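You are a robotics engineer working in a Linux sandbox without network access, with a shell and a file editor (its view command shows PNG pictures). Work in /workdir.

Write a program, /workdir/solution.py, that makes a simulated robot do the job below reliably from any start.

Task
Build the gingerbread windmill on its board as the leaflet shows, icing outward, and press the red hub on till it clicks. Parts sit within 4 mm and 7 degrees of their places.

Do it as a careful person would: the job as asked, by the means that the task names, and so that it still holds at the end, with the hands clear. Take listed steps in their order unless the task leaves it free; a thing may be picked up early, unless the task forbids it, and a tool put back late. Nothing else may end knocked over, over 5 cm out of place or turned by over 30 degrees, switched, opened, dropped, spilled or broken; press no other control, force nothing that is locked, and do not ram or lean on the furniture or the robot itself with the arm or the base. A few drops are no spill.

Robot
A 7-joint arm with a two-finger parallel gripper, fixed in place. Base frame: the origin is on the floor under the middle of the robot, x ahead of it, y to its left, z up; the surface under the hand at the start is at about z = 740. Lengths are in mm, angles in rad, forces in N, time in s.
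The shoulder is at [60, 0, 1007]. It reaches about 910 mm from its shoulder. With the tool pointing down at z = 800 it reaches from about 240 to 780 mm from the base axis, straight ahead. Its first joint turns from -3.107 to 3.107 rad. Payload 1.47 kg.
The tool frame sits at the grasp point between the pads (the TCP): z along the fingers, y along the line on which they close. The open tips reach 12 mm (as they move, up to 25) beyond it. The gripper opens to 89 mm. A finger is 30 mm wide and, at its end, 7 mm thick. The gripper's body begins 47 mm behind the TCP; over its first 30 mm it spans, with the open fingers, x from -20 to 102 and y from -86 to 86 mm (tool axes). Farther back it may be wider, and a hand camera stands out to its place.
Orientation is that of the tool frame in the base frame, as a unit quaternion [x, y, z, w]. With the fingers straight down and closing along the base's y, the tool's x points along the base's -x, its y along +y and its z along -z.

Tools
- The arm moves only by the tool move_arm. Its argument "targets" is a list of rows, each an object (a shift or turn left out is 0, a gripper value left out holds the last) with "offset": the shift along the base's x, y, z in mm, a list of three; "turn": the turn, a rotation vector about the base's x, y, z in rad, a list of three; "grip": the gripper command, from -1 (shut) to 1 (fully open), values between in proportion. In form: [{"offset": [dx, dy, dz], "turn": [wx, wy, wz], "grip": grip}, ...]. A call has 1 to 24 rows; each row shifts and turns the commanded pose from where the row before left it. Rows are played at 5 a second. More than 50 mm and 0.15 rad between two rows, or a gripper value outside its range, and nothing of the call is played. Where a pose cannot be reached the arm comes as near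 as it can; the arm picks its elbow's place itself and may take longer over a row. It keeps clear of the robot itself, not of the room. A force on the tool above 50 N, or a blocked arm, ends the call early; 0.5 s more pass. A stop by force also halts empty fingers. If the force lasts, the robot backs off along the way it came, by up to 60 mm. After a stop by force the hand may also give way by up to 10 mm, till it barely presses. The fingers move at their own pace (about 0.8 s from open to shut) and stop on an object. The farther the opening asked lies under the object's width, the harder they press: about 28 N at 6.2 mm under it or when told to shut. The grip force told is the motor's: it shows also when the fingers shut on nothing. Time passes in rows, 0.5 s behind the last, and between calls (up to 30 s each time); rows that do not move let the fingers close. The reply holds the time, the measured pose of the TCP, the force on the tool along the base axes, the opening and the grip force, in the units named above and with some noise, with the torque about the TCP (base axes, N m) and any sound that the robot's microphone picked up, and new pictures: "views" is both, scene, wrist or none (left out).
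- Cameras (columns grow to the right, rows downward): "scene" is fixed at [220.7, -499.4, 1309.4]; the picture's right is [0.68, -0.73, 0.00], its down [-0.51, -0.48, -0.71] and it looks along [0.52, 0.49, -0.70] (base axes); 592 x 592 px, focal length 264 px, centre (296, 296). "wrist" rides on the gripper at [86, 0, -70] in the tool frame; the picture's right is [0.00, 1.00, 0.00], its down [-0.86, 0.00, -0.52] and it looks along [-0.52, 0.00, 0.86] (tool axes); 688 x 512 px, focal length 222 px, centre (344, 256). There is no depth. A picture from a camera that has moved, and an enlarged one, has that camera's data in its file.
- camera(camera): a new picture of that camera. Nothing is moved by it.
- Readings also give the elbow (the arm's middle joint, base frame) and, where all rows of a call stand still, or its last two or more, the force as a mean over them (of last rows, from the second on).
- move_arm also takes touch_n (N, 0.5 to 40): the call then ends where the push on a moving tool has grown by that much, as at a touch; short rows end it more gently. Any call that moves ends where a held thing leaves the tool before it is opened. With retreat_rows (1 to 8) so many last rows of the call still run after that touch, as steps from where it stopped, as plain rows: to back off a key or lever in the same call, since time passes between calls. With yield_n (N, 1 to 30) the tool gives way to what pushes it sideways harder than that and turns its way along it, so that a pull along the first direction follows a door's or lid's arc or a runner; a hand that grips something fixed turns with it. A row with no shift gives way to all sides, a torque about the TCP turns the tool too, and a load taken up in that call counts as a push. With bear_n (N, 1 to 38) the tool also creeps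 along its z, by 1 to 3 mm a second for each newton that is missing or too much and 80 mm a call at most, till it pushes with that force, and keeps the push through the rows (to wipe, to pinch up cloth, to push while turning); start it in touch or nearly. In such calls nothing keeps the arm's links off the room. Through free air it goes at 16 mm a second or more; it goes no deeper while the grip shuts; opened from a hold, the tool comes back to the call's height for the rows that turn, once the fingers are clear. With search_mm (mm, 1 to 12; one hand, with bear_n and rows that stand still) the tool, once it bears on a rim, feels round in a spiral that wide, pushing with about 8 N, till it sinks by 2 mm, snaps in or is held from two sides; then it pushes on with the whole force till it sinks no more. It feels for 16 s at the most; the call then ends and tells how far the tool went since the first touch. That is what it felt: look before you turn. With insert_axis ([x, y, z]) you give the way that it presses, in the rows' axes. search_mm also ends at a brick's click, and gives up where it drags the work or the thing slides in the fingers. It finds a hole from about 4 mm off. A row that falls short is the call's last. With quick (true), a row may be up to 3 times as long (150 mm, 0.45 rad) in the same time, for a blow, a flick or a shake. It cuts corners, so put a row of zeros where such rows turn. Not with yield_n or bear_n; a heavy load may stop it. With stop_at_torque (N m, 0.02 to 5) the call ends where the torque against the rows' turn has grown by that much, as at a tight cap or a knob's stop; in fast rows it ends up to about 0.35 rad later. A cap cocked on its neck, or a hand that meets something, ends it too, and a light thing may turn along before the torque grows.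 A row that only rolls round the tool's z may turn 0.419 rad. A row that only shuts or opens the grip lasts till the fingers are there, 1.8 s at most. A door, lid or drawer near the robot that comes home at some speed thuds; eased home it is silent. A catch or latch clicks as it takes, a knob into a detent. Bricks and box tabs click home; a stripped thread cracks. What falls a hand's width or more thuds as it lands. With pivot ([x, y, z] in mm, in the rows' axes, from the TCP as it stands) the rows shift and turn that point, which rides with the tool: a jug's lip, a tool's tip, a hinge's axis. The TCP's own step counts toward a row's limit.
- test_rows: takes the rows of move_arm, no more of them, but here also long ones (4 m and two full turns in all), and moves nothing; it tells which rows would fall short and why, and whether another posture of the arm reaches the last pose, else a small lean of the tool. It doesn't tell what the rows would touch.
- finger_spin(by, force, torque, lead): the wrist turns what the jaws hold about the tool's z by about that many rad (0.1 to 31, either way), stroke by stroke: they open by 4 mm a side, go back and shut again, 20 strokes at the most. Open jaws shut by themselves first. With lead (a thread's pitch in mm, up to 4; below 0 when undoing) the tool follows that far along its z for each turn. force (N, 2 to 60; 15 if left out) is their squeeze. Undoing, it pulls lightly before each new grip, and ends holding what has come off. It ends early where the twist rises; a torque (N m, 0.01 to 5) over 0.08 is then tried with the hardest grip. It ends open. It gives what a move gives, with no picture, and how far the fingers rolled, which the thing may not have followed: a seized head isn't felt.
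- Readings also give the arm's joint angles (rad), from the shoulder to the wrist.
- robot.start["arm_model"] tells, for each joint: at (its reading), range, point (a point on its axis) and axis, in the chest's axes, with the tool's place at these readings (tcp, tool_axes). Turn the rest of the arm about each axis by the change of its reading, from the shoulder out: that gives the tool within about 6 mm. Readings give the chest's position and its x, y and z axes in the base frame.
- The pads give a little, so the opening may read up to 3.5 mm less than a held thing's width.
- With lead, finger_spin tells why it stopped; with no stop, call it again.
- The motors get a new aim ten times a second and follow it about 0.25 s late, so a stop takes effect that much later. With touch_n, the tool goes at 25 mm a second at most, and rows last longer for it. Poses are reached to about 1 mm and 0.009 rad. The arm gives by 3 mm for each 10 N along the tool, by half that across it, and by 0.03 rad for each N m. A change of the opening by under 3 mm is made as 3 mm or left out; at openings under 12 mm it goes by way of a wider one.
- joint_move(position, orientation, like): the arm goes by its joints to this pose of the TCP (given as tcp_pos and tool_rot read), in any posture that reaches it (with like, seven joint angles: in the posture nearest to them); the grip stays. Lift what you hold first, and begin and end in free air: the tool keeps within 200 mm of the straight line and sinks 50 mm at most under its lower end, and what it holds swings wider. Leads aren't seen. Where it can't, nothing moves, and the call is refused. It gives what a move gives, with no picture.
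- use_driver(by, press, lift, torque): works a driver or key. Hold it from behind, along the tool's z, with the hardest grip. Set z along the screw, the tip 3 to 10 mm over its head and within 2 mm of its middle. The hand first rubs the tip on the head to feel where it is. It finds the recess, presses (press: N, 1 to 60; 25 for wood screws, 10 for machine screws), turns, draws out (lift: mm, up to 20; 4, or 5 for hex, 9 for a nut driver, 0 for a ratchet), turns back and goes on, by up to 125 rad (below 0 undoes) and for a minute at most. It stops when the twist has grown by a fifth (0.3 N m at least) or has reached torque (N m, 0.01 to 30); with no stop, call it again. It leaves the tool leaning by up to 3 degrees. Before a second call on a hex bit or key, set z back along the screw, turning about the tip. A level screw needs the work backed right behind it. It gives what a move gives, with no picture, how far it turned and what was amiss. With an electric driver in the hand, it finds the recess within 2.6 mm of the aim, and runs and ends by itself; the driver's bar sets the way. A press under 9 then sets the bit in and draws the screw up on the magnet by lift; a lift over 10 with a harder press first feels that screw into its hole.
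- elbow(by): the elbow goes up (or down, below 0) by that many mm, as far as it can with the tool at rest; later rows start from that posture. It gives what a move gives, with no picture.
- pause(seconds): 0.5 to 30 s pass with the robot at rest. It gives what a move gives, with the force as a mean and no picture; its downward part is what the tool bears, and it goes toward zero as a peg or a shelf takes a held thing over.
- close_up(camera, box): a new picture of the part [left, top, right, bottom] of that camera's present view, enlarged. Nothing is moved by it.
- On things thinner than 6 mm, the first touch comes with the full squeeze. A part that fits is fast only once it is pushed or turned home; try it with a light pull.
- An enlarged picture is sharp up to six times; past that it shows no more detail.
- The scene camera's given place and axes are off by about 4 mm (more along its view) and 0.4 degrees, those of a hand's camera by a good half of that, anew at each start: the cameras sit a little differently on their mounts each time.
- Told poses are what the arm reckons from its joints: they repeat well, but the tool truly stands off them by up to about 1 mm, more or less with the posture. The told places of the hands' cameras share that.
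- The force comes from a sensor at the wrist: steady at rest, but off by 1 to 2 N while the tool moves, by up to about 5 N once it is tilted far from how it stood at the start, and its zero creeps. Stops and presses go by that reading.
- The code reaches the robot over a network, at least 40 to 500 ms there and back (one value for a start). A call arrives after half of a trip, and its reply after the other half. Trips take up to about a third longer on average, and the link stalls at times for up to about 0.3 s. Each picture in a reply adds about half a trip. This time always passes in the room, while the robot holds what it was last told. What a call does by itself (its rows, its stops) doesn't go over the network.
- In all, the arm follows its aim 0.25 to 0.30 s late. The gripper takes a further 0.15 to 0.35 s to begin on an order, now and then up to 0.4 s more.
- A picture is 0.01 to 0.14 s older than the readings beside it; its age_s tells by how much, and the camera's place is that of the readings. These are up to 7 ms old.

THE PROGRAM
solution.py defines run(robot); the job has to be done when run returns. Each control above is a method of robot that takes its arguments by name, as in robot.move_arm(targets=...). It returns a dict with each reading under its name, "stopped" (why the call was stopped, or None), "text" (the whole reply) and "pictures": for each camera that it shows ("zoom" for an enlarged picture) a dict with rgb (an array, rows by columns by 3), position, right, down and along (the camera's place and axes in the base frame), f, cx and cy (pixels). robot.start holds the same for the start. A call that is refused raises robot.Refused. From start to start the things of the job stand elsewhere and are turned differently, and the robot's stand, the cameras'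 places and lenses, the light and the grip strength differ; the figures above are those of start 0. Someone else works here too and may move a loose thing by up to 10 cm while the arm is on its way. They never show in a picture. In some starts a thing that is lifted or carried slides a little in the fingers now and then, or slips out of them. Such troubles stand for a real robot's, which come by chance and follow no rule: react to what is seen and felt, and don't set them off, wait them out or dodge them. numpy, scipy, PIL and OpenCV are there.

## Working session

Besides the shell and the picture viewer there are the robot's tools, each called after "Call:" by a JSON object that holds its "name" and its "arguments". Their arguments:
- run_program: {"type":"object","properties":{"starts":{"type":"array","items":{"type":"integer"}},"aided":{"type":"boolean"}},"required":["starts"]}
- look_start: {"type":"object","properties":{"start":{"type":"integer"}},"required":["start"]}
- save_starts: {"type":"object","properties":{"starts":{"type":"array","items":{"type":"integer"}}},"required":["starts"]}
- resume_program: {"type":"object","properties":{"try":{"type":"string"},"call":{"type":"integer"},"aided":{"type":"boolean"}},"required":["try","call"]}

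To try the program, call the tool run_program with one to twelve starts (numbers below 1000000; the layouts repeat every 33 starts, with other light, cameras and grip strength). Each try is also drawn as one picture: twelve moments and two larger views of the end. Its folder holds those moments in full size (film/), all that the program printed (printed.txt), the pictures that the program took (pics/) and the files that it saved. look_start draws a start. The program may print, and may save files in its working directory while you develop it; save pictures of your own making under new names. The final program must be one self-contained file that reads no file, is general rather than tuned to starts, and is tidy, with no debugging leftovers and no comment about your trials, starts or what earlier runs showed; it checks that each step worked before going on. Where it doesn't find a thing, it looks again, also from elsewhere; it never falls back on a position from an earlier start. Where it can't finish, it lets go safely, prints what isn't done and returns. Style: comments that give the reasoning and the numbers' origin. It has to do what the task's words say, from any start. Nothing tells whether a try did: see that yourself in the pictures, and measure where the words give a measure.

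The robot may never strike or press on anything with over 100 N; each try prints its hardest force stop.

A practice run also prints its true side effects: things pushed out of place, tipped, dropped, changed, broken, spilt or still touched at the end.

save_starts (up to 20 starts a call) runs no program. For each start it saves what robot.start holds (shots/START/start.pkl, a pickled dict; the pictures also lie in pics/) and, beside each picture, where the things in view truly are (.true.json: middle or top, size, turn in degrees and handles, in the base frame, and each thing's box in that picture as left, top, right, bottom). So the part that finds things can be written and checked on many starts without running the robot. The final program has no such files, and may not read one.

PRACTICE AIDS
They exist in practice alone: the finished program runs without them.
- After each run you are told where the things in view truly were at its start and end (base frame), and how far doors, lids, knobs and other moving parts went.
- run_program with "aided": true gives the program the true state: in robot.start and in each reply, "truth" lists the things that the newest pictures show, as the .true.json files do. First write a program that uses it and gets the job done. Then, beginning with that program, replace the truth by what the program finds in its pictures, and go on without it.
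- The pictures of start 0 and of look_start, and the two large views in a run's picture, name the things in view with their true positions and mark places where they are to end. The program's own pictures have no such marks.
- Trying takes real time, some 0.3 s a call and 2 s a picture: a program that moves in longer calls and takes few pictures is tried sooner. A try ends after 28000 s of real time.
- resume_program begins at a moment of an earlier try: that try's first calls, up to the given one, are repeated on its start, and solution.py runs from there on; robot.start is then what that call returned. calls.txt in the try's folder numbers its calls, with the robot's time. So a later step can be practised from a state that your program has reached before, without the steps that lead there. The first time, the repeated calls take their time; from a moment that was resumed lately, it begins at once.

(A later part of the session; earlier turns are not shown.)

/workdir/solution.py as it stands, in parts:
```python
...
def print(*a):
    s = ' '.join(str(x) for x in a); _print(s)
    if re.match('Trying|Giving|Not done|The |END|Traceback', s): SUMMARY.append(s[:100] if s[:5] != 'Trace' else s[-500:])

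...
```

```bash
cd /workdir; cat src/[a-w]_*.py > solution.py; python3 -c "import solution; print('ok')"; python3 -m pyflakes solution.py 2>/dev/null | head; grep -n "open(\|pickle\|truth\|imwrite\|\.save" solution.py | head; cp solution.py final_v12.py; cp -r src src_v12
```

```text
ok
```

Call:
{"name": "run_program", "arguments": {"starts": [200,201]}}

```text
start 200: the program ran to its end; ended at 1338 s after 673 calls; force stops 0; side effects: none; picture: runs/058_start200/film.png
truly, at the start (base frame, mm): iced windmill board middle [516.0, 411.0, 750.0], turned 45.0 degrees; gingerbread wall middle [163.0, 679.0, 798.0], turned -41.0 degrees; gingerbread gable middle [208.0, 752.0, 823.0], turned -41.0 degrees; gingerbread roof middle [276.0, 582.0, 785.0], turned -41.0 degrees; forked gingerbread tree middle [88.0, 631.0, 784.0], turned -41.0 degrees; pointed gingerbread tree middle [164.0, 566.0, 794.0], turned -41.0 degrees; gingerbread fence middle [240.0, 501.0, 769.0], turned -41.0 degrees; marzipan sack middle [47.0, 530.0, 767.0], turned -171.0 degrees; gingerbread wall middle [712.0, 288.0, 798.0], turned -41.0 degrees; gingerbread gable middle [829.0, 186.0, 823.0], turned -41.0 degrees; gingerbread roof middle [773.0, 122.0, 785.0], turned -41.0 degrees; forked gingerbread tree middle [660.0, 221.0, 784.0], turned -41.0 degrees; pointed gingerbread tree middle [732.0, 45.0, 794.0], turned -41.0 degrees; gingerbread fence middle [672.0, -9.0, 769.0], turned -41.0 degrees; marzipan sack middle [291.0, 297.0, 759.0], turned -64.0 degrees; gingerbread sail cross middle [334.0, 644.0, 822.0], turned -41.0 degrees
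truly, at the end (base frame, mm): iced windmill board middle [501.0, 395.0, 750.0], turned 41.0 degrees; gingerbread wall middle [455.0, 395.0, 804.0], turned -49.0 degrees; gingerbread gable middle [457.0, 446.0, 829.0], turned -139.0 degrees; gingerbread roof middle [505.0, 439.0, 882.0], turned 131.0 degrees; forked gingerbread tree middle [553.0, 500.0, 790.0], turned 41.0 degrees; pointed gingerbread tree middle [533.0, 628.0, 743.0], turned 64.0 degrees; gingerbread fence middle [240.0, 501.0, 769.0], turned -41.0 degrees; marzipan sack middle [47.0, 530.0, 767.0], turned -171.0 degrees; gingerbread wall middle [507.0, 441.0, 804.0], turned 131.0 degrees; gingerbread gable middle [504.0, 391.0, 829.0], turned 42.0 degrees; gingerbread roof middle [457.0, 396.0, 882.0], turned -49.0 degrees; forked gingerbread tree middle [390.0, 359.0, 790.0], turned -139.0 degrees; pointed gingerbread tree middle [732.0, 45.0, 794.0], turned -41.0 degrees; gingerbread fence middle [672.0, -9.0, 769.0], turned -41.0 degrees; marzipan sack middle [291.0, 297.0, 759.0], turned -64.0 degrees; gingerbread sail cross middle [525.0, 369.0, 871.0], turned 42.0 degrees
Trying again: the wall may have slid in the fingers
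Trying again: the point slipped out of the fingers
Looking everything over: no point was found
Giving up: 'NoneType' object has no attribute 'place'
Not done: left point not in its place, right point not in its place, left fence not in its place, right fence not in its place, left sack not in its place, right sack not in its place

start 201: the program ran to its end; ended at 1618 s after 866 calls; force stops 0; side effects: none; picture: runs/058_start201/film.png
truly, at the start (base frame, mm): iced windmill board middle [356.0, 452.0, 750.0], turned -143.0 degrees; gingerbread wall middle [88.0, 718.0, 798.0], turned -45.0 degrees; gingerbread gable middle [139.0, 787.0, 823.0], turned -45.0 degrees; gingerbread roof middle [194.0, 612.0, 785.0], turned -45.0 degrees; forked gingerbread tree middle [11.0, 675.0, 784.0], turned -45.0 degrees; pointed gingerbread tree middle [81.0, 605.0, 794.0], turned -45.0 degrees; gingerbread fence middle [152.0, 534.0, 769.0], turned -45.0 degrees; marzipan sack middle [-77.0, 703.0, 759.0], turned 7.0 degrees; gingerbread wall middle [648.0, 296.0, 798.0], turned -53.0 degrees; gingerbread gable middle [742.0, 173.0, 823.0], turned -53.0 degrees; gingerbread roof middle [674.0, 122.0, 785.0], turned -53.0 degrees; forked gingerbread tree middle [584.0, 241.0, 784.0], turned -53.0 degrees; pointed gingerbread tree middle [619.0, 54.0, 794.0], turned -53.0 degrees; gingerbread fence middle [549.0, 14.0, 769.0], turned -53.0 degrees; marzipan sack middle [72.0, 803.0, 767.0], turned 37.0 degrees; gingerbread sail cross middle [257.0, 670.0, 822.0], turned -45.0 degrees
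truly, at the end (base frame, mm): iced windmill board middle [356.0, 452.0, 750.0], turned -143.0 degrees; gingerbread gable middle [353.0, 455.0, 829.0], turned -143.0 degrees; gingerbread roof middle [400.0, 446.0, 882.0], turned 127.0 degrees; forked gingerbread tree middle [298.0, 350.0, 790.0], turned -143.0 degrees; pointed gingerbread tree middle [469.0, 481.0, 800.0], turned 127.0 degrees; gingerbread fence middle [393.0, 573.0, 775.0], turned 37.0 degrees; marzipan sack middle [283.0, 500.0, 773.0], turned 151.0 degrees; gingerbread gable middle [396.0, 398.0, 829.0], turned 38.0 degrees; gingerbread roof middle [349.0, 407.0, 881.0], turned -53.0 degrees; forked gingerbread tree middle [470.0, 481.0, 790.0], turned -143.0 degrees; pointed gingerbread tree middle [299.0, 350.0, 800.0], turned 127.0 degrees; gingerbread fence middle [230.0, 450.0, 775.0], turned 37.0 degrees; marzipan sack middle [331.0, 536.0, 773.0], turned -82.0 degrees; gingerbread sail cross middle [333.0, 480.0, 871.0], turned 37.0 degrees; liquorice axle middle [363.0, 441.0, 872.0], turned -143.0 degrees; striped ridge stick middle [375.0, 427.0, 913.0], turned -143.0 degrees
Trying again: the fence may have slid in the fingers
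Trying again: the sack slipped out of the fingers
The windmill is built, and the hub has clicked.
```

```bash
cd /workdir; cat runs/058_start200/printed.txt; tail -n 130 runs/058_start200/calls.txt | cut -c1-170
```

```text
Trying again: the wall may have slid in the fingers
Trying again: the point slipped out of the fingers
Looking everything over: no point was found
Giving up: 'NoneType' object has no attribute 'place'
Not done: left point not in its place, right point not in its place, left fence not in its place, right fence not in its place, left sack not in its place, right sack not in its place
538 968.1 s move_arm
539 969.8 s move_arm
540 971.1 s move_arm
541 973.6 s move_arm
542 974.7 s pause
543 974.8 s close_up
544 975.1 s close_up
545 1006.4 s move_arm
546 1008.1 s move_arm
547 1009.7 s joint_move
548 1011.0 s joint_move
549 1012.3 s joint_move
550 1013.5 s joint_move
551 1014.9 s joint_move
552 1016.5 s joint_move
553 1019.2 s move_arm
554 1020.3 s pause
555 1020.5 s camera
556 1022.1 s move_arm
557 1024.6 s move_arm
558 1025.9 s move_arm
559 1031.2 s move_arm
560 1032.9 s move_arm
561 1034.4 s move_arm
562 1035.6 s move_arm
563 1037.0 s joint_move
564 1038.3 s joint_move
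565 1039.6 s joint_move
566 1041.0 s joint_move
567 1042.7 s joint_move
568 1044.5 s joint_move
569 1046.4 s move_arm
570 1047.5 s pause
571 1047.7 s camera
572 1049.8 s joint_move
573 1051.0 s pause
574 1051.1 s camera
575 1053.0 s joint_move
576 1054.2 s pause
577 1054.3 s camera
578 1054.6 s close_up
579 1067.9 s move_arm
580 1070.5 s joint_move
581 1071.6 s pause
582 1071.8 s camera
583 1076.5 s move_arm
584 1077.6 s pause
585 1077.8 s close_up
586 1079.2 s move_arm
587 1081.9 s move_arm
588 1083.8 s move_arm
589 1086.0 s move_arm
590 1087.3 s move_arm
591 1089.0 s joint_move
592 1091.3 s joint_move
593 1092.9 s joint_move
594 1095.0 s move_arm
595 1097.2 s move_arm
596 1099.6 s joint_move
597 1101.5 s move_arm
598 1102.6 s pause
599 1102.7 s close_up
600 1105.0 s joint_move
601 1106.2 s pause
602 1106.3 s close_up
603 1108.0 s joint_move
604 1109.1 s pause
605 1109.3 s camera
606 1109.5 s close_up
607 1138.8 s joint_move
608 1140.3 s joint_move
609 1143.1 s joint_move
610 1144.2 s pause
611 1144.4 s camera
612 1147.5 s joint_move
613 1148.6 s pause
614 1148.7 s camera
615 1151.2 s joint_move
616 1152.3 s pause
617 1152.4 s camera
618 1169.5 s joint_move
619 1170.6 s pause
620 1170.8 s close_up
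621 1173.3 s joint_move
622 1174.4 s pause
623 1174.6 s camera
624 1176.3 s joint_move
625 1177.4 s pause
626 1177.6 s camera
627 1177.8 s close_up
628 1202.8 s joint_move
629 1204.9 s joint_move
630 1206.1 s joint_move
631 1208.6 s move_arm
632 1209.7 s pause
633 1209.9 s camera
634 1212.9 s joint_move
635 1214.0 s pause
636 1214.2 s camera
637 1217.3 s joint_move
638 1218.4 s pause
639 1218.5 s camera
640 1221.8 s joint_move
641 1222.9 s pause
642 1223.0 s camera
643 1255.2 s joint_move
644 1256.4 s pause
645 1256.5 s camera
646 1259.0 s joint_move
647 1260.1 s pause
648 1260.3 s camera
649 1262.6 s joint_move
650 1263.8 s pause
651 1263.9 s camera
652 1296.7 s joint_move
653 1297.9 s pause
654 1298.0 s close_up
655 1300.8 s joint_move
656 1301.9 s pause
657 1302.1 s close_up
658 1304.1 s joint_move
659 1305.2 s pause
660 1305.4 s close_up
661 1305.6 s close_up
662 1327.8 s move_arm
663 1329.4 s joint_move
664 1333.7 s move_arm
665 1334.8 s pause
666 1335.0 s close_up
667 1337.9 s move_arm
```

View /workdir/runs/058_start200/film.png

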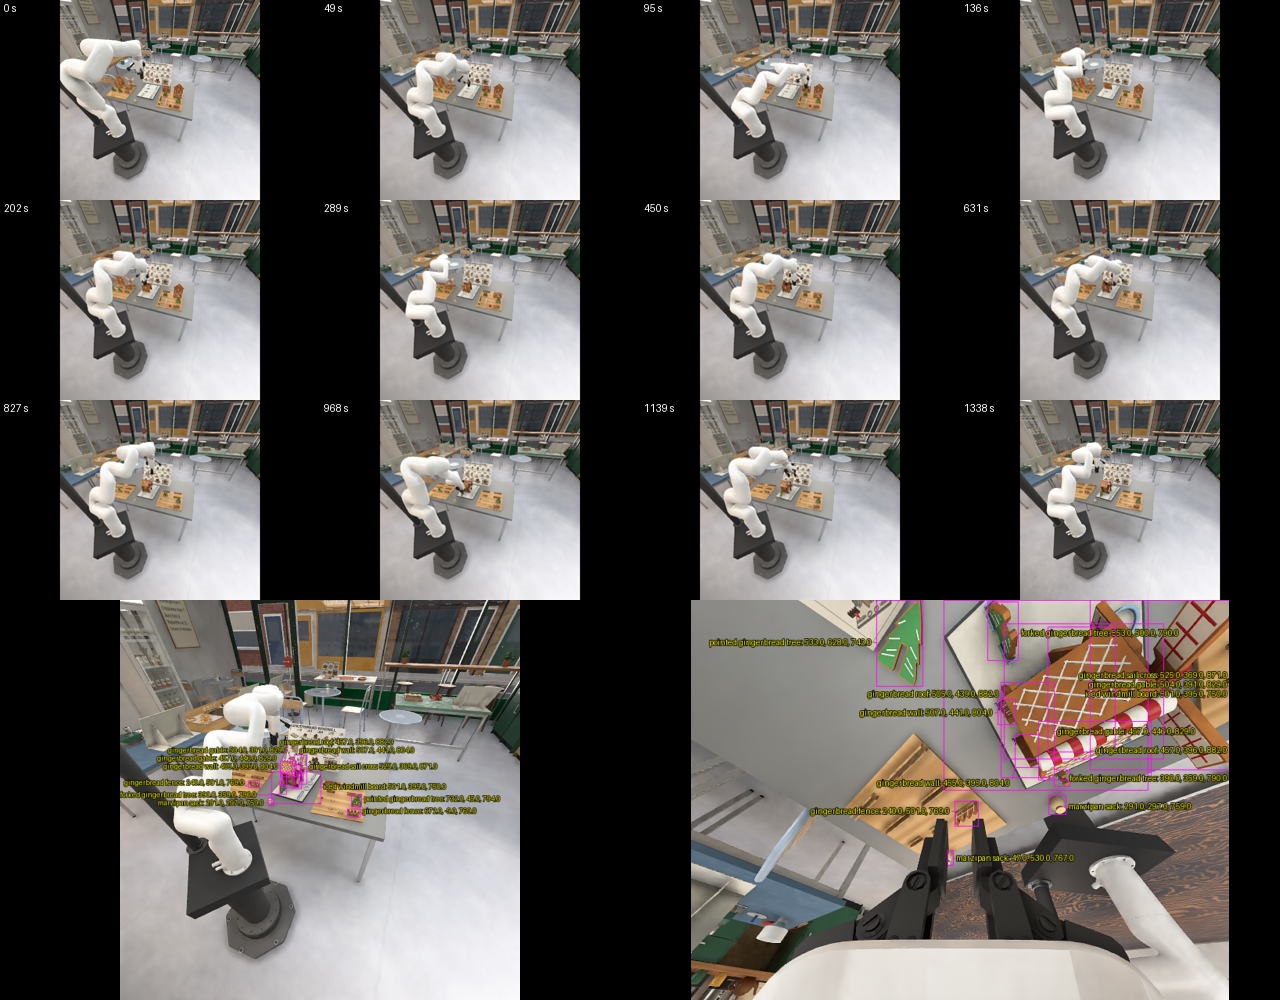

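```bash
cd /workdir; sed -n 95,281p src/j_survey.py; ls -la --time-style=full-iso runs/058_start200/printed.txt runs/058_start201/printed.txt; ls runs/058_start200/pics | tail -n 70 | grep png | tr '\n' ' '
```

```text
                fit = rig.fit(views, riders, {tray: doubt * spread((6, 6, 1), (0, 0, 2.5))})
            if fit.support[tray] > self.enough(tray):
                return True
        return False

    def enough(self, base):
        """The share of its contour by which the board or a tray is known; a tray's rails hardly show against it."""
        return 0.4 if base is self.board else 0.33

    def stays(self, base, view):
        """Whether a picture shows the board or a tray where it was, if it shows enough of it."""
        before = base.place
        fit = self.rig.fit([view], self.riders(base), {base: spread((3, 3, 1), (0, 0, 1))})
        (shift, turn), base.place = gap(before, base.place), before
        return fit.length[base] < 300 or (fit.support[base] > self.enough(base) and shift < 5 and turn < 2 * DEG)

    def follow(self, base):
        """Find the board or a tray again, with all that stands on it; someone may have moved it by up to 100 mm."""
        before, views = base.place, self.look_round(base.place[:3, 3], 270)
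        if not (self.find_board(views, before[:3, 3], 330) if base is self.board else self.find_tray_again(base, views)):
            base.place = before
            raise Trouble(f"the {base.name} was not found again")

    def find_trays(self, views):
        """The two trays look much alike, so they are told apart as a pair."""
        rig = self.rig
        chart = Chart(views, rig.hiding, self.board.at()[:3, 3], 750, 8)
        marks = [tray_marks([(kind, rack_pose(packing, kind)) for kind in packing]) for packing in PACKING]
        found = [chart.search(own, TRAY_TOP, range(0, 360, 5), 2, 250) for own in marks]
        pair = max((p for p in itertools.product(*found) if gap(p[0][1], p[1][1])[0] > 250),
                   key=lambda p: p[0][0] + p[1][0])
        if min(score for score, _ in pair) < 0.9:
            return False
        self.trays, self.parts = [Body("tray", solid, place) for solid, (_, place) in zip(TRAYS, pair)], []
        rig.things += self.trays
        for tray, packing in zip(self.trays, PACKING):
            for kind in packing:
                self.add(Body(kind, SOLIDS[kind], rack_pose(packing, kind), tray))
        self.fit_trays(views, spread((6, 6, 1), (0, 0, 2.5)))
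        return True

    def fit_trays(self, views, doubt):
        for tray in self.trays:
            self.rig.fit(views, self.riders(tray), {tray: doubt})

    def find_leaflet(self, views):
        """The leaflet stands near the board, facing the robot and in its way. From above only its foot shows."""
        rig, found = self.rig, []
        views = views + [rig.picture(camera=rig.scene)]
        self.balance(views[-1:])
        chart = Chart(views, rig.hiding, self.board.at()[:3, 3], 750, 8)
        for score, place in chart.search(leaflet_marks(), TRAY_TOP, range(0, 360, 5), 4, 150):
            if gap(place, self.board.at())[0] < 450 and place[:3, 1] @ rig.inward(place) < 0:
                leaflet = Body("leaflet", LEAFLET, place)
                for doubt in (1, 0.4):
                    fit = rig.fit(views, [leaflet], {leaflet: doubt * spread((15, 15, 1), (0, 0, 5))})
                if fit.support[leaflet] > 0.4:
                    found.append((score + fit.support[leaflet], leaflet))
        if found:
            rig.things.append(max(found, key=lambda f: f[0])[1])
        return bool(found)

    def calibrate(self, overview):
        """The cameras' true places: the bare board must lie still when the wrist camera sees it from all sides,
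        and the scene camera must see the board and the trays where that one does."""
        rig, board = self.rig, self.board
        for _ in range(3):
            views, sides, middle = [], [], board.at()[:3, 3]
            for turn, slope, bank in ((0, 15, 0), (0, -15, 35), (90, -31, 0), (180, -31, 0), (-90, -31, 0), (0, -15, -35)):
                if rig.visit([rig.aimed(middle, turn + aside, slope + lean, distance, bank) for distance in (220, 280)
                              for aside, lean in ((0, 0), (30, 0), (-30, 0), (0, 15), (0, -15), (0, -30))]):
                    if len(views) in (1, 3):
                        sides += [rig.picture(apply(t.at(), t.solid.corners), rig.scene) for t in [board] + self.trays]
                    views.append(rig.picture())
            before = board.place
            rig.fit(views, [board], {board: spread((4, 4, 1.5), (0.1, 0.1, 1)), rig.wrist: spread(2.5, 0.25)}, passes=4)
            if len(views) > 3 and all(self.stays(board, view) for view in views):
                self.balance(sides)
                self.fit_trays(overview, spread((3, 3, 0.5), (0, 0, 1)))
                known = [board] + [thing for tray in self.trays for thing in self.riders(tray)]
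                if rig.fit(sides, known, {rig.scene: spread((4, 4, 6), 0.4)}).support[board] > 0.4:
                    learn_wood(overview + views, rig.things)
                    learn_wood(sides, rig.things)
                    return
            rig.wrist.place, board.place = MOUNT, before
            self.follow(board)
        raise Trouble("the board was not seen well enough to set up the cameras")

    # Loose parts

    def base_under(self, point):
        """The tray or the board that lies under a point; None for the bare table."""
        return next((base for base in self.trays + [self.board]
                     if np.all(np.abs(apply(inv(base.at()), point)[:2]) < base.solid.high[:2] + 3)), None)

    def likely_spots(self, kind, views, but=None, tried=()):
        """The two likeliest spots on the whole table for a part of this kind, other than those already tried."""
        hull = Hull(views, lambda view: [t for t in self.rig.hiding(view) if t is not but], kind,
                    self.board.at()[:3, 3], 750, 54, 6)
        spots = []
        for _ in range(2 + len(tried)):
            for place in hull.search(1, 0) if len(spots) < 2 else ():
                hull.forget(place)
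                spot = apply(place, hull.solid.middle)
                spots += [spot] * all(np.linalg.norm((spot - other)[:2]) > 50 for other in tried)
        return spots

    def turn_hole(self, hub, views):
        """The hub's outline is the same from either end, but its hole is a third darker than the face round it.

        Turns the hub's model the way that the pictures show, and tells whether that was needed.
        """
        ring = np.array([level(angle * DEG)[[0, 2, 1]] for angle in range(0, 360, 30)])
        other_end, votes = pose(-16 * EY, EZ * np.pi), 0
        for view, (end, sign) in itertools.product(views, ((np.eye(4), 1), (other_end, -1))):
            at = hub.at(view.tool) @ end
            facing = unit(view.camera()[:3, 3] - at[:3, 3]) @ at[:3, 1]
            pixels, depth = view.project(apply(at, np.array([2.5 * ring, 8 * ring])))
            near = view.render([thing for thing in self.rig.hiding(view) if thing is not hub])[0]
            if facing > 0.3 and np.mean(view.inside(pixels, depth) & (view.sample(near, pixels) * depth < 1)) > 0.75:
                hole, face = np.median(view.sample(view.rgb, pixels).sum(-1), 1)
                votes += sign * facing * np.clip(0.85 - hole / face, -0.15, 0.15)
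        if votes < -0.03:
            hub.place = hub.place @ other_end
        return votes < -0.03

    def best_pose(self, part, views, spot, guesses):
        """Give a part the pose round a spot that explains most of its contour. Tells how much; 0 if there is none."""
        rig, found, before = self.rig, [], part.place
        for reach in (120, 240):
            hull = Hull(views, lambda view: [t for t in rig.hiding(view) if t is not part], part.name, spot, reach, 200, 4)
            batches = [look_alikes(part.name, place) for place in hull.search(4, 25 if part.name in AXES else 9)]
            for batch in batches[:1] + [guesses] * (reach < 240) + batches[1:]:
                for part.place in batch:
                    if rig.fit(views, [part], {part: spread(4, 8)}).support[part] > 0.3:
                        fit = rig.fit(views, [part], {part: spread(2, 4)})
                        # On the house a biscuit has no colour of its own to show, so a plain guess needs none.
                        backed_up = hull.backs(part.place) > 0.1 or (batch is guesses and fit.support[part] > PLAIN)
                        if fit.shows(part) and fit.length[part] > 60 and backed_up:
                            found.append((fit.merit(part), fit.support[part], part.place))
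                if any(support > PLAIN for _, support, _ in found):
                    break
            if found:
                break
        _, support, part.place = max(found, key=lambda f: f[0], default=(0, 0, before))
        return support

    def make_out(self, part, spot, guesses=()):
        """Look for a part round a spot; where it does not show plainly, again from nearer and from other sides.
        Gives the pictures, if it is there."""
        views = self.look_round(np.r_[spot[:2], TRAY_TOP], 150)
        support = self.best_pose(part, views, spot, guesses)
        if 0 < support <= PLAIN:
            spot = apply(part.place, part.solid.middle)
            views += self.look_round(spot, 40 + np.ptp(part.solid.corners, axis=0).max() / 2, ((10, 38), (-35, 0), (10, -38)))
            support = self.best_pose(part, views, spot, [part.place])
        if support and part.name == "hub":
            self.turn_hole(part, views)
        return views if support else None

    def locate(self, part, spot, guesses=()):
        """Find a loose part: near a spot first, then all over the table. Gives the pictures that show it."""
        part.place, part.parent = part.at(), None
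        overview, sweeps, spots, tried = [], list(SWEEPS), [spot], []
        while not (views := next(filter(None, (self.make_out(part, spot, guesses) for spot in spots)), None)):
            if not sweeps:
                raise Trouble(f"no {part.name} was found")
            overview, tried = overview + self.sweep(*sweeps.pop(0)), tried + spots
            spots, guesses = self.likely_spots(part.name, overview, part, tried), ()
        part.place = righted(part.name, part.place, self.rig.inward(part.place))
        self.astray.add(part)
        part.parent = self.base_under(apply(part.place, part.solid.middle))
        if part.parent:
            part.place = inv(part.parent.at()) @ part.place
        return views

    def check_neighbours(self, part, views):
        """A part that falls may shift others along their grooves, or fell them."""
        for other in self.parts:
            before = other.at()
            if other is not part and (other.parent or other in self.astray) and gap(before, part.at())[0] < 220:
                place, fit = other.place, self.rig.fit(views, [other], {other: spread(2, 2)})
                shift, turn = gap(before, other.at())
                other.place = place
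                if fit.length[other] > 200 and (fit.support[other] < 0.4 or shift > 4 or turn > 8 * DEG):
                    self.locate(other, apply(before, other.solid.middle),
                                [before @ pose(EX * along) for along in (0, 10, -10, 20, -20, 32, -32)])
-rw-r--r-- 1 agent agent 385 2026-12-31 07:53:57.838897975 +0000 runs/058_start200/printed.txt
-rw-r--r-- 1 agent agent 151 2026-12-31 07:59:28.632899063 +0000 runs/058_start201/printed.txt
583_zoom.png 586_zoom.png 587_zoom.png 596_zoom.png 597_zoom.png 609_wrist.png 625_wrist.png 628_wrist.png 631_wrist.png 632_zoom.png 636_wrist.png 640_zoom.png 654_zoom.png 657_zoom.png 660_wrist.png 661_zoom.png 667_wrist.png 670_wrist.png 673_wrist.png 676_zoom.png 679_wrist.png 682_wrist.png 683_zoom.png 694_wrist.png 697_wrist.png 700_wrist.png 703_wrist.png 706_wrist.png 709_wrist.png 712_wrist.png 716_zoom.png 719_zoom.png 722_zoom.png 723_zoom.png 728_zoom.png 
```

```bash
cd /workdir; sed -n 1,232p src/h_find.py
```

```text
# ------------------------------------------------------------ finding things

def shades(view):
    """For each pixel, the number of its cell in a table of tints and brightness."""
    red, green, blue = np.log(cv2.GaussianBlur(view.rgb, (0, 0), 0.7) + 6).transpose(2, 0, 1)
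    cells = (red - green + 1) / 0.06, (green - blue + 0.5) / 0.06, (red - 2.7) / 0.2
    return np.ravel_multi_index(np.int32(cells), SHADES, "clip")


def lemon(logs):
    """How far colours lean from orange toward lemon."""
    return logs @ np.float32([-2, 3, -1])


def learn_wood(views, things):
    """Biscuits cast their colour on the wood near them, so a camera learns in this light which shades are whose."""
    counts, camera, tints = np.full((2, np.prod(SHADES)), 1e-6), views[0].mount, [[views[0].mount.wood_tint]]
    for view in views:
        stuffs, cells = view.render(things + view.robot)[2], shades(view)
        bread, wood = (cv2.erode(np.uint8(stuffs == STUFFS.index(name)), np.ones((3, 3), np.uint8)) > 0 for name in ("bread", "wood"))
        counts += [np.bincount(cells[within], minlength=counts.shape[1]) for within in (bread, wood)]
        tints.append(lemon(np.log(view.rgb[wood] + 6)))
    bread, wood = (gaussian_filter((count / count.sum()).reshape(SHADES), 0.7).ravel() for count in counts)
    camera.not_wood, camera.wood_tint = np.float32((bread + 1e-4) / (bread + wood + 1e-4)), np.median(np.concatenate(tints))


def feature(view, name):
    """For each pixel, 0 to 1: a stuff's colour, or a local contrast that no colour cast changes."""
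    logs = np.log(cv2.GaussianBlur(view.rgb, (0, 0), 0.7) + 6)
    light, patch = logs.mean(-1), np.ones((11, 11), np.uint8)
    if name == "bluish":
        blue = logs[..., 2] - logs[..., 0]
        return np.clip((cv2.morphologyEx(blue, cv2.MORPH_TOPHAT, patch) - 0.05) / 0.15, 0, 1) * (
            blue > np.median(blue))
    dark = np.clip((cv2.morphologyEx(light, cv2.MORPH_BLACKHAT, patch) - 0.05) / 0.3, 0, 1)
    if name == "dark":
        return dark
    if name == "print":     # from -1, so that what is out of sight (0) counts neither way
        paper = likeness(cv2.dilate(view.rgb, patch), STUFFS.index("paper"))
        return 2 * cv2.erode(paper * np.minimum(8 * cv2.blur(dark, (21, 21)), 1), np.ones((15, 15), np.uint8)) - 1
    alike = likeness(cv2.GaussianBlur(view.rgb, (0, 0), 0.7), STUFFS.index(name))
    if name == "sack":
        # Marzipan is yellower than paper (0.15 against 0.06), and by some 0.17 less orange than wood.
        yellow, not_wood = logs @ np.float32([-1, 2, -1]) - 0.08, lemon(logs) - view.mount.wood_tint - 0.05
        return alike * np.clip(np.minimum(yellow / 0.05, not_wood / 0.06), 0, 1)
    return alike * view.mount.not_wood[shades(view)] if name == "bread" else alike


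class Chart:
    """What some views show, laid onto level planes, but for what known bodies hide."""

    def __init__(self, views, known, centre, reach, cell):
        self.views, self.cell = views, cell
        steps = np.arange(-reach, reach + 1, cell)
        self.grid = np.stack(np.meshgrid(centre[0] + steps, centre[1] + steps, [0.0]), -1)[:, :, 0]
        self.clear = [np.float32(view.render(known(view))[1] < 0) for view in views]
        self.features, self.layers = {}, {}

    def layer(self, name, z):
        if name not in self.features:
            self.features[name] = [np.float32(feature(view, name)) for view in self.views]
        if (name, z) not in self.layers:
            total, weight = 0, 0
            for view, image, clear in zip(self.views, self.features[name], self.clear):
                pixels, depth = view.project(self.grid + EZ * z)
                blur = max(0.5, 0.5 * self.cell * view.f / np.median(np.abs(depth)))
                both = view.sample(cv2.GaussianBlur(np.dstack([image * clear, clear]), (0, 0), blur), pixels)
                both *= view.inside(pixels, depth)[..., None]
                total, weight = total + both[..., 0], weight + both[..., 1]
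            self.layers[name, z] = np.float32(total / np.maximum(weight, 0.5))
        return self.layers[name, z]

    def search(self, marks, floor, yaws, count=1, apart=60):
        """The level poses on a floor at which marks (feature, points, weight) fit best, with their scores."""
        size = int(max(np.linalg.norm(points[:, :2], axis=1).max() for _, points, _ in marks) / self.cell) + 2
        best, best_yaw = np.full((2,) + self.grid.shape[:2], -np.inf)
        for yaw in np.radians(yaws):
            kernels = collections.defaultdict(lambda: np.zeros((2 * size + 1,) * 2, np.float32))
            for name, points, weight in marks:
                x, y, z = np.round(apply(pose(turn=EZ * yaw), points) / self.cell / (1, 1, 3)).astype(int).T
                for height in np.unique(z):
                    here = z == height
                    np.add.at(kernels[name, floor + 3 * self.cell * height], (y[here] + size, x[here] + size),
                              weight / len(points))
            score = sum(cv2.filter2D(self.layer(*key), -1, kernel, borderType=cv2.BORDER_CONSTANT)
                        for key, kernel in kernels.items())
            best_yaw[score > best] = yaw
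            best = np.maximum(best, score)
        found = []
        for _ in range(count):
            at = np.unravel_index(best.argmax(), best.shape)
            found.append((best[at], pose(self.grid[at] + EZ * floor, EZ * best_yaw[at])))
            best[np.linalg.norm(self.grid - self.grid[at], axis=-1) < apart] = -np.inf
        return found


def patch(x, y, z=0, step=8):
    """Points all over a level rectangle."""
    return np.array(list(itertools.product(*(np.linspace(a, b, 1 + int((b - a) / step)) for a, b in (x, y)), [z])))


def rim(x, y, z=0):
    """Points round a level rectangle of these half sizes."""
    return np.vstack([patch((-x, x), (s * y, s * y), z, 4) for s in (1, -1)]
                     + [patch((s * x, s * x), (-y, y), z, 4) for s in (1, -1)])


def board_marks():
    """Blue rails on blank icing, inside a dark rim."""
    rails = SOLIDS["board"].cloud[SOLIDS["board"].cloud[:, 2] > 4][::4]
    icing = patch((-135, 135), (-95, 95))
    blank = icing[cKDTree(rails).query(icing)[0] > 14]
    return [("bluish", rails, 1), ("bluish", blank, -1), ("dark", rim(149, 109), 0.7), ("dark", blank, -0.7)]


def rack_pose(packing, kind):
    height, pitch = RESTING.get(kind, (0, 0))
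    return pose((*packing[kind], height), EX * pitch)


def tray_marks(parts):
    """Wood with biscuits (kind, pose) standing on it, and no wood round it."""
    marks = [("wood", patch((-135, 135), (-146, 146), step=15), 1), ("wood", rim(160, 171), -1)]
    if biscuits := [apply(place, SOLIDS[kind].cloud[::12]) for kind, place in parts if kind in ("wall", "gable", "roof")]:
        biscuits = np.vstack(biscuits)
        biscuits = biscuits[biscuits[:, 2] < 80]
        marks += [("bread", biscuits, 1), ("bread", biscuits * (-1, -1, 1), -0.5)]
    return marks


def leaflet_marks():
    """A printed sheet that leans back, with no print before it or beside it."""
    lean = np.array([[1, 0, 0], [0, 1, 257 / 140], [0, 0, 1]])
    sheet, before = patch((-190, 190), (8, 110), step=12) @ lean, patch((-195, 195), (-30, -10), step=10)
    beside = np.vstack([patch((s * 225, s * 225), (0, 110)) for s in (1, -1)]) @ lean
    return [("print", sheet, 1), ("print", before, -0.4), ("print", beside, -0.3)]


# The colours that give a part away. Icing is left out: the table and the board look the same.
COLOURS = dict(fork=("green", "bread"), point=("green", "bread"), sail=("bread", "red"), axle=("yellow",),
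               hub=("red",), stick=("red",), sack=("sack",))


class Hull:
    """Where in space the views agree on a part's colours, as far as the known things do not account for them."""

    def __init__(self, views, known, kind, centre, reach, height, cell):
        self.solid, self.cell, self.flat, self.maps = SOLIDS[kind], cell, kind in GROOVES, []
        low, size = np.r_[centre[:2] - reach, TABLE], (2 * reach, 2 * reach, height)
        grid = np.stack(np.meshgrid(*(np.arange(a, a + b, cell) for a, b in zip(low, size)), indexing="ij"), -1)
        self.grid, body = grid.reshape(len(grid), -1, 3), self.solid.cloud - self.solid.middle
        self.tree = cKDTree(body)
        self.body = body[np.unique(np.round(body / (np.ptp(body, axis=0).max() / 14)), axis=0, return_index=True)[1]]
        # Much else is as black as the axle's shaft, so there the yellow collar counts apart and leads the search.
        self.lead = np.hypot(self.body[:, 0], self.body[:, 2]) > (9 if kind == "axle" else -1)
        zones = [(COLOURS.get(kind, ("bread",)), self.lead)] + [(("black",), ~self.lead)] * (kind == "axle")
        for view in views:
            near, _, stuffs = view.render(known(view))
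            scale = view.f / np.linalg.norm(view.camera()[:3, 3] - np.r_[centre[:2], TABLE])
            for colours, zone in zones:
                # Stripes of icing, up to 10 mm wide, count as the part; a known thing of its colour tells nothing.
                alike = np.float32(np.max([feature(view, name) for name in colours], 0))
                alike = cv2.morphologyEx(alike, cv2.MORPH_CLOSE, np.ones((int(np.clip(5 * scale, 1, 8)) * 2 + 1,) * 2, np.uint8))
                taken = cv2.dilate(np.uint8(np.isin(stuffs, [STUFFS.index(name) for name in colours])), np.ones((5, 5), np.uint8))
                if zone is not self.lead:       # nor does a black area that is over twice as wide as the shaft
                    taken |= cv2.morphologyEx(alike, cv2.MORPH_OPEN, np.ones((int(30 * scale),) * 2, np.uint8)) > 0.5
                self.maps.append((zone, view, near, cv2.GaussianBlur((2 - taken) * alike - 1, (0, 0), max(0.5, 0.2 * cell * scale))))

    @staticmethod
    def evidence(view, near, image, points):
        """What a view says (-1 to 1) of the part being at these points: nothing if they are hidden."""
        pixels, depth = view.project(points)
        inside = view.inside(pixels, depth)
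        seen = inside & ((depth - 6) * view.sample(near, pixels) < 1)
        return seen * view.sample(image, pixels) - 0.25 * ~inside

    def rate(self, turns, middles):
        """How much of the colour poses explain, in whole faces of the part. A biscuit seen edge-on explains little."""
        points, total = self.body @ turns.transpose(0, 2, 1) + middles[:, None], 0
        for zone, view, *maps in self.maps:
            facing = np.abs(np.sum(unit(view.camera()[:3, 3] - middles) * turns[:, :, 1], 1))
            total = total + self.evidence(view, *maps, points[:, zone]).mean(1) * (0.15 + facing if self.flat else 1)
        return total - np.maximum(TABLE - points[..., 2].min(1), 0) / 20

    def search(self, count, apart, chains=50):
        """The best poses, unlike each other. Random ones go through the likeliest cells; the best of them climb on."""
        random = np.random.default_rng(0)
        evidence = sum((self.evidence(*entry, self.grid) for zone, *entry in self.maps if zone is self.lead),
                       np.zeros(self.grid.shape[:2]))
        seeds = self.grid.reshape(-1, 3)[np.argsort(-evidence.ravel())[:int(2e5 / self.cell ** 3)]]
        turns = Rotation.from_quat(random.normal(size=(8000, 4))).as_matrix()
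        middles = random.choice(seeds, 8000) - np.einsum("kij,kj->ki", turns, random.choice(self.body[self.lead], 8000))
        best = np.argsort(-self.rate(turns, middles))[:chains]
        for step in np.geomspace(1, 0.08, 36):
            jolt = random.normal(size=(chains, 30, 6)) * random.random((chains, 30, 1)) * step * spread(12, 25)
            jolt[:, 0] = 0
            jolt[:, 1:5, 4] = random.uniform(-np.pi, np.pi, (chains, 4))      # spins in a biscuit's plane
            turns = np.repeat(turns[best], 30, 0) @ Rotation.from_rotvec(jolt.reshape(-1, 6)[:, 3:]).as_matrix()
            middles = np.repeat(middles[best], 30, 0) + jolt.reshape(-1, 6)[:, :3]
            score = self.rate(turns, middles)
            best = score.reshape(chains, 30).argmax(1) + 30 * np.arange(chains)
        found = []
        for k in sorted(best, key=lambda k: -score[k]):
            place = frame(middles[k], turns[k][:, 0], turns[k][:, 2])
            if score[k] > 0.1 and all(self.tree.query(apply(inv(T) @ place, self.body))[0].max() > apart for T in found):
                found.append(place)
        return [place @ pose(-self.solid.middle) for place in found[:count]]

    def forget(self, place):
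        """Strike out the colour that a part in this pose accounts for."""
        for _, view, _, image in self.maps:
            covered = cv2.dilate(np.uint8(view.render([Body("part", self.solid, place)])[1] == 0), np.ones((7, 7), np.uint8))
            np.minimum(image, 0, image, where=covered > 0)

    def backs(self, place):
        """The same for one pose of the part; about 0 where it would only hide in a known thing."""
        return self.rate(place[None, :3, :3], apply(place, self.solid.middle)[None])[0]


def look_alikes(kind, place):
    """Poses that fill much the same space. Icing is too thin to tell in a hull, and small round parts too plump."""
    solid = SOLIDS[kind]
    middle = apply(place, solid.middle)
    if kind in ("sack", "hub"):
        axes = [EZ, -EZ] + [level(angle * DEG) for angle in range(0, 360, 30)]
        upright = pose(turn=EX * np.pi / 2) if kind == "hub" else np.eye(4)
        return [frame(middle, np.cross(axis, (1, 2, 3)), axis) @ upright @ pose(-solid.middle) for axis in axes]
    angles = dict(wall=(0, 90, 180, 270), roof=(0,), fence=(0, 180), axle=(0, 30, 60)).get(kind, (0,))
    flips = (0, 180) if kind in ("wall", "gable", "roof") else (0,)
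    return [place @ pose(solid.middle, EY * angle * DEG) @ pose(turn=EZ * flip * DEG) @ pose(-solid.middle)
            for angle in angles for flip in flips]
```

```bash
cd /workdir/runs/058_start200; ls -la --time-style=full-iso pics | awk 'NR==4||NR==100||NR==200{print $7,$9}'; stat -c '%w %y' . ; python3 -c "
from PIL import Image
n='609_wrist 625_wrist 628_wrist 631_wrist 632_zoom 636_wrist 640_zoom 654_zoom 657_zoom 660_wrist 667_wrist 670_wrist'.split()
W=Image.new('RGB',(4*480,3*360))
for k,a in enumerate(n):
    W.paste(Image.open('pics/'+a+'.png').convert('RGB').resize((480,360)),(480*(k%4),360*(k//4)))
W.save('/tmp/m.png')"; cd /workdir; sed -n 1,60p src/j_survey.py; grep -n "LEAFLET" -B1 -A6 src/e_kit.py | head -40; uptime
```

```text
00:00:00.000000000 000_scene.json
00:00:00.000000000 203_wrist.json
00:00:00.000000000 438_wrist.json
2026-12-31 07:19:18.142821964 +0000 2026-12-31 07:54:43.658899650 +0000

# -------------------------------------------------------- surveying the table

BOARD_TOP, TRAY_TOP = TABLE + 14, TABLE + 8
# Bearings (degrees) and distance from the shoulder of the spots from which the whole table is looked over.
SWEEPS = ((-35, 25, 85), 400), ((115, 55, -5, -65), 480), ((-50, 10, 70), 300)
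PLAIN = 0.7         # a wrong pose explains no more than some 0.6 of a part's contour


class Survey:
    """Finds the board, the trays with their parts, the leaflet and the sacks, and finds things again."""

    def __init__(self, rig):
        self.rig = rig
        self.board, self.trays, self.parts = Body("board", SOLIDS["board"], np.eye(4)), [], []
        self.astray = set()     # the parts that no rack or seat holds in a known pose

    def begin(self):
        rig, views = self.rig, []
        rig.jaws(89)
        rig.glide((shifted(rig.tool, EZ * max(1, TABLE + 370 - rig.tool[2, 3])), 45))
        for sweep in SWEEPS:
            views += self.sweep(*sweep)
            rig.things, self.trays = [self.board], []
            if self.find_board(views, rig.arm.shoulder, 900) and self.find_trays(views) and self.find_leaflet(views):
                break
        if not self.trays:
            raise Trouble("the board and the two trays were not found")
        learn_wood(views, rig.things)
        for spot in self.likely_spots("sack", views):
            self.add(Body("sack", SOLIDS["sack"], pose((*spot[:2], TRAY_TOP if self.base_under(spot) else TABLE))))
        self.calibrate(views)

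    def add(self, part):
        self.parts.append(part)
        self.rig.things.append(part)
        return part

    def riders(self, base):
        """A tray or the board, and all that stands on it."""
        return [thing for thing in self.rig.things if thing.rides_on(base)]

    # Looking

    def sweep(self, bearings, radius):
        """Look down from 500 mm, which is above all that stands on the table."""
        rig, views = self.rig, []
        for bearing in bearings:
            spot = rig.arm.shoulder * (1, 1, 0) + level(bearing * DEG) * radius + EZ * TABLE
            if rig.visit([rig.aimed(spot, 0, -slope, 500) for slope in (6, 12, 18, 24)]):
                views.append(rig.picture())
        return views

    def look_round(self, spot, size, sides=((0, 22), (0, 0), (0, -22))):
        """Pictures of all within `size` of a spot, from some sides (slope and bank) and by the scene camera."""
        rig, views = self.rig, []
        area = spot + size * np.array(list(itertools.product((-1, 1), (-1, 1), (-0.2, 0.7))))
        for slope, bank in sides:
            if rig.visit([rig.aimed(spot, 0, slope + lean, distance, bank)
                          for distance in size + np.array([130, 230, 330]) for lean in (0, -15, 15, -30, 30, 42)], 50):
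192-# The leaflet has its origin under the middle of its lower edge, and leans back toward +y.
193:LEAFLET = Solid().box((-207, 207), (0, 2), (0, 293), "paper", pose(turn=-28.5 * DEG * EX)).done()
 08:12:15 up 1 day, 10:05,  0 users,  load average: 0.02, 0.05, 0.17
```

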